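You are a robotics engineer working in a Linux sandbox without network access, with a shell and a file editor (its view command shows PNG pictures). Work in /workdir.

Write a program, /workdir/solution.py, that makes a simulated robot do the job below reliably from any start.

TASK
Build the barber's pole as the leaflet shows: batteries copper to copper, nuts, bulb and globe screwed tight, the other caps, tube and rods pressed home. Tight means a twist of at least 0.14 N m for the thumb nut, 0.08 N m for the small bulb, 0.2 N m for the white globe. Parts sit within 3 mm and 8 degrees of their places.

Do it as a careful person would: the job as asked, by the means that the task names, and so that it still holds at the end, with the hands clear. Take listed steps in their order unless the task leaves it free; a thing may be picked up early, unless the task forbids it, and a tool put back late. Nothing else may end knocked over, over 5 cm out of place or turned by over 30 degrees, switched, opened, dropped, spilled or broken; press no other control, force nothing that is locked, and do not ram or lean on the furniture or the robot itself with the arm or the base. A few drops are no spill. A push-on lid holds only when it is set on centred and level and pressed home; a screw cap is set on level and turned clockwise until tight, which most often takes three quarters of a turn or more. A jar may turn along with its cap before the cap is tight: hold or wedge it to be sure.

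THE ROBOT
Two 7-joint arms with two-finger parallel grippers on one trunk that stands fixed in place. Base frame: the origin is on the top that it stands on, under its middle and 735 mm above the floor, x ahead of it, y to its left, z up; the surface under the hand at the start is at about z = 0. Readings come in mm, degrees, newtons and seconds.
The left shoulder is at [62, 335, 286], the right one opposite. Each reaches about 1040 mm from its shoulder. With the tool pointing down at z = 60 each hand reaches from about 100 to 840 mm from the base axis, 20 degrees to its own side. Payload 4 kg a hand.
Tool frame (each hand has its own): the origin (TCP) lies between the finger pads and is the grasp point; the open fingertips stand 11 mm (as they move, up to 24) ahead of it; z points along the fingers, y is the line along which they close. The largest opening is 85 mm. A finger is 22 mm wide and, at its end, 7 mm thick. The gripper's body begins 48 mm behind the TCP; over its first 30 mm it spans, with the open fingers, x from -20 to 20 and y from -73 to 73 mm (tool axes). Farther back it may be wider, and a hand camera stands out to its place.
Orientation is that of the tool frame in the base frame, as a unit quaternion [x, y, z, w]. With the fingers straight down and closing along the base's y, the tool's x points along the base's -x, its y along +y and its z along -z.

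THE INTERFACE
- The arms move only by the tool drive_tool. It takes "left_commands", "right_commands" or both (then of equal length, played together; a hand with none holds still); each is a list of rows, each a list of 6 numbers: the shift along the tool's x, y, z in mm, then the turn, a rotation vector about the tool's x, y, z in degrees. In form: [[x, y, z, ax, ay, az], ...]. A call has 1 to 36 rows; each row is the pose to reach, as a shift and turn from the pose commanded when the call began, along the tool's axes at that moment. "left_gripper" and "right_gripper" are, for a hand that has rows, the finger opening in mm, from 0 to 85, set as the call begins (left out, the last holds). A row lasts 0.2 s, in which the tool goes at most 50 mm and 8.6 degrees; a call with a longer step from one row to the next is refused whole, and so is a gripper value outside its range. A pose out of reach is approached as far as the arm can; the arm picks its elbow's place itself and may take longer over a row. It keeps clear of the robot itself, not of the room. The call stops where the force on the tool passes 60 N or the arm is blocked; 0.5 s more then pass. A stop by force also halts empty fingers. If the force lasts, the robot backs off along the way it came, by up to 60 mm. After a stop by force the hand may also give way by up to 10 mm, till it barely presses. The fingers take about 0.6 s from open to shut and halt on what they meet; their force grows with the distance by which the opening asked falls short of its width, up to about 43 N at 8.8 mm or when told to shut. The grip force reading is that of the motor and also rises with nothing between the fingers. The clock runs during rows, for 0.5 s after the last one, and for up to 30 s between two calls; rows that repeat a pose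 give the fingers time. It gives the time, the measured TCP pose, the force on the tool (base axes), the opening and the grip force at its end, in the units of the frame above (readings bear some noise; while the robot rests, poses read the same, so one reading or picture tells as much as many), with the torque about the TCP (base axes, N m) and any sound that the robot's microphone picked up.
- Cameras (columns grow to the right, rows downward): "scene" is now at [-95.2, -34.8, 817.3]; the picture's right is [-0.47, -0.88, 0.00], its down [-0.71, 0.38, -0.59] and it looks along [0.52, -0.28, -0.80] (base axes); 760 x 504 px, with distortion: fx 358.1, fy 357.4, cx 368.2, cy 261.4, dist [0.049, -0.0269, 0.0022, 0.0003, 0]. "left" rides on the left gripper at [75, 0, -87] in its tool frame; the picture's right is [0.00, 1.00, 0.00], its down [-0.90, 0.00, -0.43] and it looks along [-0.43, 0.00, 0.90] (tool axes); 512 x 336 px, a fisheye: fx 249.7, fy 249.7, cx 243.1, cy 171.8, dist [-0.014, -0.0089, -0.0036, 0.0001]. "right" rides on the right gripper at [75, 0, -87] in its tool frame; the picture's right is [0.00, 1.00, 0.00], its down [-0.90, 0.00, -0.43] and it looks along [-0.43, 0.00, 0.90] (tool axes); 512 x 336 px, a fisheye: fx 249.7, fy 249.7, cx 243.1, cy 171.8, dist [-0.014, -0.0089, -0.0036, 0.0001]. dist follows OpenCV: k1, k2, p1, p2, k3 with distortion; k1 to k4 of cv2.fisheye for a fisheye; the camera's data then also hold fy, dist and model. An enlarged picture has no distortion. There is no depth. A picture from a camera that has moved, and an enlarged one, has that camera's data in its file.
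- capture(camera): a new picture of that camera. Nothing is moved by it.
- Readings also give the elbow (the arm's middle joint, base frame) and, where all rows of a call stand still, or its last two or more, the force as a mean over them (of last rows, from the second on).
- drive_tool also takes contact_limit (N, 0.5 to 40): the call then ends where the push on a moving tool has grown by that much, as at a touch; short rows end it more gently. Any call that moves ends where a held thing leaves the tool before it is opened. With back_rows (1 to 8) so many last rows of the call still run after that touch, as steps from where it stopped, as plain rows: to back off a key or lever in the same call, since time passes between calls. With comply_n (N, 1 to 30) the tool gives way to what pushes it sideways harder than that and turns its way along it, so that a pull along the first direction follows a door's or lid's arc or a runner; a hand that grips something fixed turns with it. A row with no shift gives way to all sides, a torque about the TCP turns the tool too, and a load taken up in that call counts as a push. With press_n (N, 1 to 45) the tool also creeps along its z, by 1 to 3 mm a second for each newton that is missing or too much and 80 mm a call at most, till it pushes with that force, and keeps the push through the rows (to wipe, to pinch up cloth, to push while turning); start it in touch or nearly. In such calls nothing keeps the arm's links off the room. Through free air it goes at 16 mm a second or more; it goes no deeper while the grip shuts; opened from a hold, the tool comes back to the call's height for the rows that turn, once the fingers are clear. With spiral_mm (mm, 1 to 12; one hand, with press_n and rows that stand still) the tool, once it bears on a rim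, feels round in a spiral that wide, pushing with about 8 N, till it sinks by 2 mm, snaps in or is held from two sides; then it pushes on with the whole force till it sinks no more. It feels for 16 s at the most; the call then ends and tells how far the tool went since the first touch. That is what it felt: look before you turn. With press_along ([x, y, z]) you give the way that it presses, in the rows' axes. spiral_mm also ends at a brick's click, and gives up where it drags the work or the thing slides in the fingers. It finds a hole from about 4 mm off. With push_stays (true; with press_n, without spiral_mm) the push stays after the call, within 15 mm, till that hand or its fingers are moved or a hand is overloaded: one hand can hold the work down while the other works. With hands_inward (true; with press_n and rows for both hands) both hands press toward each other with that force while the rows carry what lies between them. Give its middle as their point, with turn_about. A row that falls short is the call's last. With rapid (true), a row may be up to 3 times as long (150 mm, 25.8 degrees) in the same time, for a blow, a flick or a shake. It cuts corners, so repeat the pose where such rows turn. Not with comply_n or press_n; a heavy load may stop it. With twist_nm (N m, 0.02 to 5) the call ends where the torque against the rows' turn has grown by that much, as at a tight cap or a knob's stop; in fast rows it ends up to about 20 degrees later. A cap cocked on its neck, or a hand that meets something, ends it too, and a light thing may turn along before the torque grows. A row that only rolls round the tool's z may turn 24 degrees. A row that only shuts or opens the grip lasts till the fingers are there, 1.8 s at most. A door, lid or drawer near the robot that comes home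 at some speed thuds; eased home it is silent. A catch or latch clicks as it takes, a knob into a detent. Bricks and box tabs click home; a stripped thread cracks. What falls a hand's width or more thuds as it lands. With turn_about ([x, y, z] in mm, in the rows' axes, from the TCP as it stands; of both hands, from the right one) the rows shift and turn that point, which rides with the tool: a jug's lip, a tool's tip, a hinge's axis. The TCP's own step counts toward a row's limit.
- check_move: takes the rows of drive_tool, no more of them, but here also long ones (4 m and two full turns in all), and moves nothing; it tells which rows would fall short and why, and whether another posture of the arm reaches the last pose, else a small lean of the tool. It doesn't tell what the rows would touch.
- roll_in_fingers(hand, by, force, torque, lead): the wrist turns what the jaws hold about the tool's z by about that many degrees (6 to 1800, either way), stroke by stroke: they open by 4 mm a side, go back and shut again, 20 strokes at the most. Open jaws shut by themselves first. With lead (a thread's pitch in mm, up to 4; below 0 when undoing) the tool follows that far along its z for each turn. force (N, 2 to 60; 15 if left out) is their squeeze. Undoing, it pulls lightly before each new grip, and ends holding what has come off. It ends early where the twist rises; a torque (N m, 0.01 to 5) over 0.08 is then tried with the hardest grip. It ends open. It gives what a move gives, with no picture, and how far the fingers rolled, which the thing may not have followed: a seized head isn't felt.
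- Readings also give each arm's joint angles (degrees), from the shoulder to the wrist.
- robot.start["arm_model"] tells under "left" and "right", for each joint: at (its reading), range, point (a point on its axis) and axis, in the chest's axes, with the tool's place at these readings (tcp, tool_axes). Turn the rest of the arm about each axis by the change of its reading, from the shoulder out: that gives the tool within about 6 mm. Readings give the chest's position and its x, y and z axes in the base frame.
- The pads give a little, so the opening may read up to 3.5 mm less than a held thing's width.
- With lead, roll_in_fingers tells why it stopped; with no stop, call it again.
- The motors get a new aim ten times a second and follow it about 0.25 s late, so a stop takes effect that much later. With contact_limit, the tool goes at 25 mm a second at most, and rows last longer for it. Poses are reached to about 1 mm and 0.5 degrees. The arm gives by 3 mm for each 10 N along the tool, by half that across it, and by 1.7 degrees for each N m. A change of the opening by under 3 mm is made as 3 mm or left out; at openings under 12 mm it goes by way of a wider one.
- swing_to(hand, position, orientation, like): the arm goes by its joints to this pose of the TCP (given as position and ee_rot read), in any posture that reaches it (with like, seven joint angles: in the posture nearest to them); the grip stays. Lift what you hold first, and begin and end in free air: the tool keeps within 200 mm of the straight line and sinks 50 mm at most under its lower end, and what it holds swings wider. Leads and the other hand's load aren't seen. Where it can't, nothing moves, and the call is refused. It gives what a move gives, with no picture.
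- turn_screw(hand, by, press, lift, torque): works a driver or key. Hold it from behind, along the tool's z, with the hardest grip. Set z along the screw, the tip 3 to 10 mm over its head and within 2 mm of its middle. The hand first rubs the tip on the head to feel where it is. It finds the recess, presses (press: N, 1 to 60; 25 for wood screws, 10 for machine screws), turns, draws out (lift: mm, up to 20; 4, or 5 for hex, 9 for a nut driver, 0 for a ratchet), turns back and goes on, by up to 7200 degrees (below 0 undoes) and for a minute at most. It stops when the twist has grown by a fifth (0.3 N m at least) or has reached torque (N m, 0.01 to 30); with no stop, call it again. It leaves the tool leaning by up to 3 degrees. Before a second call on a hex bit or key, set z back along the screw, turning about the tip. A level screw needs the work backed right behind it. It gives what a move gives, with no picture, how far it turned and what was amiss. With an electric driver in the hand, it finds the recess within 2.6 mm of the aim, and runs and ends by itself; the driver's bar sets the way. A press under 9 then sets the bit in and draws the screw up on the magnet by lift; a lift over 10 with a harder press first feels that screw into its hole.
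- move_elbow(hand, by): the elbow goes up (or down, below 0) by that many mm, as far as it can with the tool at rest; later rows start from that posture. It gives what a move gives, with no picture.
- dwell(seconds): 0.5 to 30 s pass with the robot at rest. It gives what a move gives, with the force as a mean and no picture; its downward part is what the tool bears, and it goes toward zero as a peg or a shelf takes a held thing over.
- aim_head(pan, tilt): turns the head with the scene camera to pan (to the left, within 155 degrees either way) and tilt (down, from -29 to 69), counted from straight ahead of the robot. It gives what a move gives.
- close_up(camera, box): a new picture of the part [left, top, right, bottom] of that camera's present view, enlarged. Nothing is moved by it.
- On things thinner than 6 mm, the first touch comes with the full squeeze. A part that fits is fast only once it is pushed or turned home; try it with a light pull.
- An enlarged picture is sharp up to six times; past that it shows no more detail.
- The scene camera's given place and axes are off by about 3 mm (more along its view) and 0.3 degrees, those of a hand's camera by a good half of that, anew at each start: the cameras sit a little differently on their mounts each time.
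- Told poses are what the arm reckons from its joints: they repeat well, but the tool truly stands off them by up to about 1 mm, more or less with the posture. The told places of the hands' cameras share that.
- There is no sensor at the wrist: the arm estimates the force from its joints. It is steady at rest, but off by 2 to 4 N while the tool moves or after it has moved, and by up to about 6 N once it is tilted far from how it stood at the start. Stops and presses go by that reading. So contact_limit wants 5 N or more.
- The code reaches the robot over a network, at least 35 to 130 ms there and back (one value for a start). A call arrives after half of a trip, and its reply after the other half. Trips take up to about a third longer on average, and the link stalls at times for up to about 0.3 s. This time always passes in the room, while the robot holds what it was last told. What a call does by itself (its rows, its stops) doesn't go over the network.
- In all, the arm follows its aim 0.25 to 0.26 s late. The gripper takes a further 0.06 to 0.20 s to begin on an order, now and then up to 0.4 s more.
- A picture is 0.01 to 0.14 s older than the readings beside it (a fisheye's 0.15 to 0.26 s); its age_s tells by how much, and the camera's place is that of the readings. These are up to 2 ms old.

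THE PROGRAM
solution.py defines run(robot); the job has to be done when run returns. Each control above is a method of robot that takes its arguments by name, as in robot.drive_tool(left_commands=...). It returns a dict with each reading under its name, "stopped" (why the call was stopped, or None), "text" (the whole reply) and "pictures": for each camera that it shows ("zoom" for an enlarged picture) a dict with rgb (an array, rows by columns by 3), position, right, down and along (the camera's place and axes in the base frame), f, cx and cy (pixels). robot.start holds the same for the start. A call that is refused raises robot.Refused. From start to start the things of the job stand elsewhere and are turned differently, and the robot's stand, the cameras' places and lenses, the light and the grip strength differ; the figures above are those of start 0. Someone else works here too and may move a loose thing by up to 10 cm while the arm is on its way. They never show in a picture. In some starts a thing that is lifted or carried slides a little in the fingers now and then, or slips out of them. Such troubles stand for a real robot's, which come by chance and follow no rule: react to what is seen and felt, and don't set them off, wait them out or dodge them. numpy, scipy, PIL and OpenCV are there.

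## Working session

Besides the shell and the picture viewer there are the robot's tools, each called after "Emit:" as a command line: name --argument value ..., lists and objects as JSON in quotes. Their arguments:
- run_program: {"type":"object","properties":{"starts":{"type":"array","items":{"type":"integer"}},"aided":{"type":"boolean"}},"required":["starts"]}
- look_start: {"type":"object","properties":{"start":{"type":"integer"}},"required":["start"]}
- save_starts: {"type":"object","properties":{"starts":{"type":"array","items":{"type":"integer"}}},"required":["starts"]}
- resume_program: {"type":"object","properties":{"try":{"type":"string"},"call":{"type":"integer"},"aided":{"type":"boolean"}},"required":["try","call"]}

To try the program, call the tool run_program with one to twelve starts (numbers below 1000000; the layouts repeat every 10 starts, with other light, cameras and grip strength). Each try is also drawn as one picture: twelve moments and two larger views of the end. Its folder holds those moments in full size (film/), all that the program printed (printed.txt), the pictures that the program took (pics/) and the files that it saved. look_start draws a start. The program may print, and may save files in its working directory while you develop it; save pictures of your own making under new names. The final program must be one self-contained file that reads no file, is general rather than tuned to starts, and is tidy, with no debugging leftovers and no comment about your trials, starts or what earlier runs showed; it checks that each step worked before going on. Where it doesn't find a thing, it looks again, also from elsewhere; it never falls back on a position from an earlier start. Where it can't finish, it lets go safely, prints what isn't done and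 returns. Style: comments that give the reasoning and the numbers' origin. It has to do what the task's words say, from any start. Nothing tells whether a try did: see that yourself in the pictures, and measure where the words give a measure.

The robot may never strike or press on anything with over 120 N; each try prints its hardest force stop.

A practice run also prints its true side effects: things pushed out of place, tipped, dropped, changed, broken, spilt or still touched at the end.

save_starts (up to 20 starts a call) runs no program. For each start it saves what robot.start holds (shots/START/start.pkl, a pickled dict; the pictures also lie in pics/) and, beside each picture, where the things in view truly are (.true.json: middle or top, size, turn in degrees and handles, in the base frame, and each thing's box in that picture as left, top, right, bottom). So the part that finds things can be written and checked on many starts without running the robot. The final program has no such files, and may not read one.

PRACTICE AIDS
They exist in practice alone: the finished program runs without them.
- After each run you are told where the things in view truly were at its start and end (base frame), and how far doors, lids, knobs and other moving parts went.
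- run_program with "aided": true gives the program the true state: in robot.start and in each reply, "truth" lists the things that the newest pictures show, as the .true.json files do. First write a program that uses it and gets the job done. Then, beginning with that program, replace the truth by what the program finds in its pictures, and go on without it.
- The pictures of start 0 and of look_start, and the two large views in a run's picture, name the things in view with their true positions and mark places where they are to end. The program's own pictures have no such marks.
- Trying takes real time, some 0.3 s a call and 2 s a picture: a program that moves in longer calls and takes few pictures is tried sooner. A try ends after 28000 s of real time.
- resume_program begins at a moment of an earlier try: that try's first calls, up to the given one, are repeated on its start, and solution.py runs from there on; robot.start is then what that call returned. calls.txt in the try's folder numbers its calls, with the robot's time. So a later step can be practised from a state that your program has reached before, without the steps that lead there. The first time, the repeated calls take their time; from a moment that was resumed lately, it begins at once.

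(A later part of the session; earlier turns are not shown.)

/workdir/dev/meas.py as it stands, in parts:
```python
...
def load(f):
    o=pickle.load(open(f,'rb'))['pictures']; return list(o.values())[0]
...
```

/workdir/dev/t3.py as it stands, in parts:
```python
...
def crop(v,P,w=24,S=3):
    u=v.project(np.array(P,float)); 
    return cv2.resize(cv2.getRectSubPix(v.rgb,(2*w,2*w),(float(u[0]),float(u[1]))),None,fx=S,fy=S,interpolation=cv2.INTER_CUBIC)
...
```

Emit:
run_program --starts '[10,20]'

```text
start 10: the program ran to its end; ended at 114 s after 94 calls; force stops 0; side effects: pole rod0 is still touched; picture: runs/023_start10/film.png
truly, at the start (base frame, mm): iron pole foot middle [446.0, -245.0, 30.0], turned 137.0 degrees; gear motor middle [654.0, -217.0, 24.0], turned 118.0 degrees; round battery middle [654.0, -576.0, 19.0], turned 149.0 degrees; round battery middle [681.0, -531.0, 19.0], turned 149.0 degrees; red pole cover middle [573.0, -418.0, 23.0], turned 144.0 degrees; striped drum middle [285.0, -300.0, 70.0], turned 158.0 degrees; open sign middle [224.0, 88.0, 25.0], turned 123.0 degrees; thumb nut middle [642.0, -294.0, 7.0], turned 116.0 degrees; thumb nut middle [694.0, -329.0, 7.0], turned 99.0 degrees; ribbed switch cap middle [288.0, 153.0, 8.0], turned 136.0 degrees; drive disc middle [753.0, -405.0, 15.0], turned 135.0 degrees; clear tube middle [218.0, -218.0, 80.0], turned 130.0 degrees; guard rod middle [196.0, -62.0, 92.0], turned 116.0 degrees; guard rod middle [178.0, -26.0, 92.0], turned 116.0 degrees; guard rod middle [161.0, 10.0, 92.0], turned 116.0 degrees; guard rod middle [144.0, 46.0, 92.0], turned 116.0 degrees
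truly, at the end (base frame, mm): iron pole foot middle [446.0, -245.0, 30.0], turned 137.0 degrees; gear motor middle [654.0, -217.0, 24.0], turned 118.0 degrees; round battery middle [654.0, -576.0, 19.0], turned 149.0 degrees; round battery middle [681.0, -531.0, 19.0], turned 149.0 degrees; red pole cover middle [572.0, -420.0, 23.0], turned 143.0 degrees; striped drum middle [285.0, -300.0, 70.0], turned 158.0 degrees; open sign middle [224.0, 88.0, 25.0], turned 123.0 degrees; thumb nut middle [642.0, -294.0, 7.0], turned 116.0 degrees; thumb nut middle [694.0, -329.0, 7.0], turned 99.0 degrees; ribbed switch cap middle [288.0, 153.0, 8.0], turned 136.0 degrees; drive disc middle [753.0, -405.0, 15.0], turned 135.0 degrees; clear tube middle [218.0, -218.0, 80.0], turned 130.0 degrees; guard rod middle [619.0, -414.0, 134.0], turned 4.0 degrees; guard rod middle [178.0, -26.0, 92.0], turned 116.0 degrees; guard rod middle [161.0, 10.0, 92.0], turned 116.0 degrees; guard rod middle [144.0, 46.0, 92.0], turned 116.0 degrees
mount [1.22 1.12 0.45] [-0.01  0.25 -0.37] [ 445.02 -245.53] 137.04
locate the red cover [(0.63, [572.8, -418.5], 144.6)]
locate the guard rod [(0.79, [195.7, -62.9], 0.0)]
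  in hand 0.61 [0.   0.98 0.28] 9.5 lean 0
0 0 [-0.2  0.6 11.9] [0.2 0.  5.9] [-1.  0.  0.] False
0.6 0 [ 0.7 -0.3 12.5] [0.9 0.1 7. ] [-1. -0. -0.] False
1.2 0 [ 0.5 -0.5 12.4] [1.1 0.7 5.7] [-1.  0.  1.] False
1.8 0 [ 3.2 -1.4 12.3] [2.7 0.2 9.9] [-0.  1.  0.] True
0 0 [-0.6 -0.3 12.5] [-0.9 -0.5  9.8] [-1. -0.  1.] True
-0.6 0 [ 0.   1.9 13. ] [0.2 0.7 9. ] [0. 1. 1.] True
-1.2 0 [-0.9 -0.8 12.7] [-1.7 -0.4 10. ] [-0.  1.  0.] True
-1.8 0 [-1.6  1.3 12.4] [-1.1  1.3  9.9] [-2. -0.  1.] True
0 0.6 [ 0.2 -0.2 12.9] [0.  0.4 5.8] [0. 0. 0.] False
0 1.2 [-0.7  0.6 13.1] [-0.3  0.6  6.2] [0. 1. 0.] False
0 1.8 [ 0.   1.3 12.2] [0.1 1.7 5.8] [-1.  0.  1.] False
0 -0.6 [-0.1 -0.2 13. ] [-0.1 -0.9  5.6] [-2.  0.  0.] False
0 -1.2 [-0.2 -1.  12.6] [-0.  -2.5  6.1] [-1. -0. -0.] False
0 -1.8 [ 0.4 -1.8 12.8] [-0.2 -1.9  6.3] [-1. -0. -0.] False

start 20: the program ran to its end; ended at 117 s after 94 calls; force stops 0; side effects: pole rod0 is still touched; picture: runs/023_start20/film.png
truly, at the start (base frame, mm): iron pole foot middle [446.0, -245.0, 30.0], turned 137.0 degrees; gear motor middle [654.0, -218.0, 24.0], turned 118.0 degrees; round battery middle [654.0, -576.0, 19.0], turned 149.0 degrees; round battery middle [680.0, -531.0, 19.0], turned 149.0 degrees; red pole cover middle [573.0, -418.0, 23.0], turned 144.0 degrees; striped drum middle [285.0, -300.0, 70.0], turned 158.0 degrees; open sign middle [224.0, 87.0, 25.0], turned 123.0 degrees; thumb nut middle [642.0, -294.0, 7.0], turned 116.0 degrees; thumb nut middle [694.0, -329.0, 7.0], turned 99.0 degrees; ribbed switch cap middle [288.0, 153.0, 8.0], turned 136.0 degrees; drive disc middle [753.0, -406.0, 15.0], turned 135.0 degrees; clear tube middle [218.0, -218.0, 80.0], turned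 130.0 degrees; guard rod middle [196.0, -62.0, 92.0], turned 116.0 degrees; guard rod middle [178.0, -26.0, 92.0], turned 116.0 degrees; guard rod middle [161.0, 10.0, 92.0], turned 116.0 degrees; guard rod middle [144.0, 46.0, 92.0], turned 116.0 degrees
truly, at the end (base frame, mm): iron pole foot middle [446.0, -245.0, 30.0], turned 137.0 degrees; gear motor middle [654.0, -218.0, 24.0], turned 118.0 degrees; round battery middle [654.0, -576.0, 19.0], turned 149.0 degrees; round battery middle [680.0, -531.0, 19.0], turned 149.0 degrees; red pole cover middle [573.0, -418.0, 23.0], turned 144.0 degrees; striped drum middle [285.0, -300.0, 70.0], turned 158.0 degrees; open sign middle [224.0, 87.0, 25.0], turned 123.0 degrees; thumb nut middle [642.0, -294.0, 7.0], turned 116.0 degrees; thumb nut middle [694.0, -329.0, 7.0], turned 99.0 degrees; ribbed switch cap middle [288.0, 153.0, 8.0], turned 136.0 degrees; drive disc middle [753.0, -406.0, 15.0], turned 135.0 degrees; clear tube middle [218.0, -218.0, 80.0], turned 130.0 degrees; guard rod middle [615.0, -409.0, 138.0], turned 2.0 degrees; guard rod middle [178.0, -26.0, 92.0], turned 116.0 degrees; guard rod middle [161.0, 10.0, 92.0], turned 116.0 degrees; guard rod middle [144.0, 46.0, 92.0], turned 116.0 degrees
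mount [-1.03  0.5  -0.11] [-0.06  0.16 -0.2 ] [ 444.62 -242.36] 136.83
locate the red cover [(0.64, [573.0, -415.3], 144.4)]
locate the guard rod [(0.82, [194.5, -60.3], 0.0)]
  in hand 0.59 [0.   0.31 0.21] 9.4 lean 0
0 0 [ 0.6 -0.5 12.8] [ 0.5 -0.5  9.9] [2. 2. 4.] False
0.6 0 [-0.7  0.3 12.7] [ 1.6 -0.1 10. ] [ 2.  1. -0.] True
1.2 0 [ 1.3  0.2 12.8] [ 1.5 -0.1 10.1] [2. 1. 1.] True
1.8 0 [ 1.4 -0.3 11.6] [ 2.1 -0.2 10. ] [ 2. -0.  0.] True
0 0 [ 0.5  0.8 12.3] [-0.2 -0.3  9.8] [2. 1. 2.] True
-0.6 0 [-0.6 -0.6 12.5] [-0.4 -0.3  9.9] [ 1. -1.  1.] True
-1.2 0 [-2.8 -0.  12.8] [-1.2  0.9 10.2] [ 2. -1.  1.] True
-1.8 0 [-2.4  0.2 11.8] [-1.7 -1.1 10. ] [2. 1. 1.] True
0 0.6 [-0.2  0.9 12.8] [0.5 0.9 9.8] [3. 1. 1.] True
0 1.2 [-0.1 -0.2 12.2] [ 0.2  0.7 10. ] [1. 1. 3.] True
0 1.8 [ 0.4  2.3 12.8] [0.1 2.3 9.8] [2. 0. 2.] True
0 -0.6 [ 0.7 -1.2 12.9] [-0.3 -0.9 10. ] [2. 1. 2.] True
0 -1.2 [-0.5 -0.6 12.4] [ 1.3 -1.5  9.9] [1. 1. 0.] True
0 -1.8 [-0.1 -1.  12.8] [-0.4 -0.8 10. ] [ 4.  3. -0.] True
```

```bash
cd /workdir && python - <<'E'
import pickle, numpy as np
from PIL import Image, ImageDraw
W=Image.new('RGB',(1600,1200))
for j,s in enumerate((10,20)):
    for i,n in enumerate(['grasp','high','hover0','hover3','hover7','hover10']):
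        p=pickle.load(open(f'runs/023_start{s}/{n}.pkl','rb')); im=Image.fromarray(p['rgb'])
        if i>0: im=im.crop((106,106,406,406))
        im=im.resize((400,400),Image.LANCZOS); ImageDraw.Draw(im).text((3,3),f'{s} {n}',fill=(255,255,0)); k=j*6+i; W.paste(im,((k%4)*400,(k//4)*400))
W.save('pics/m.png')
E
```

```text
(no output)
```

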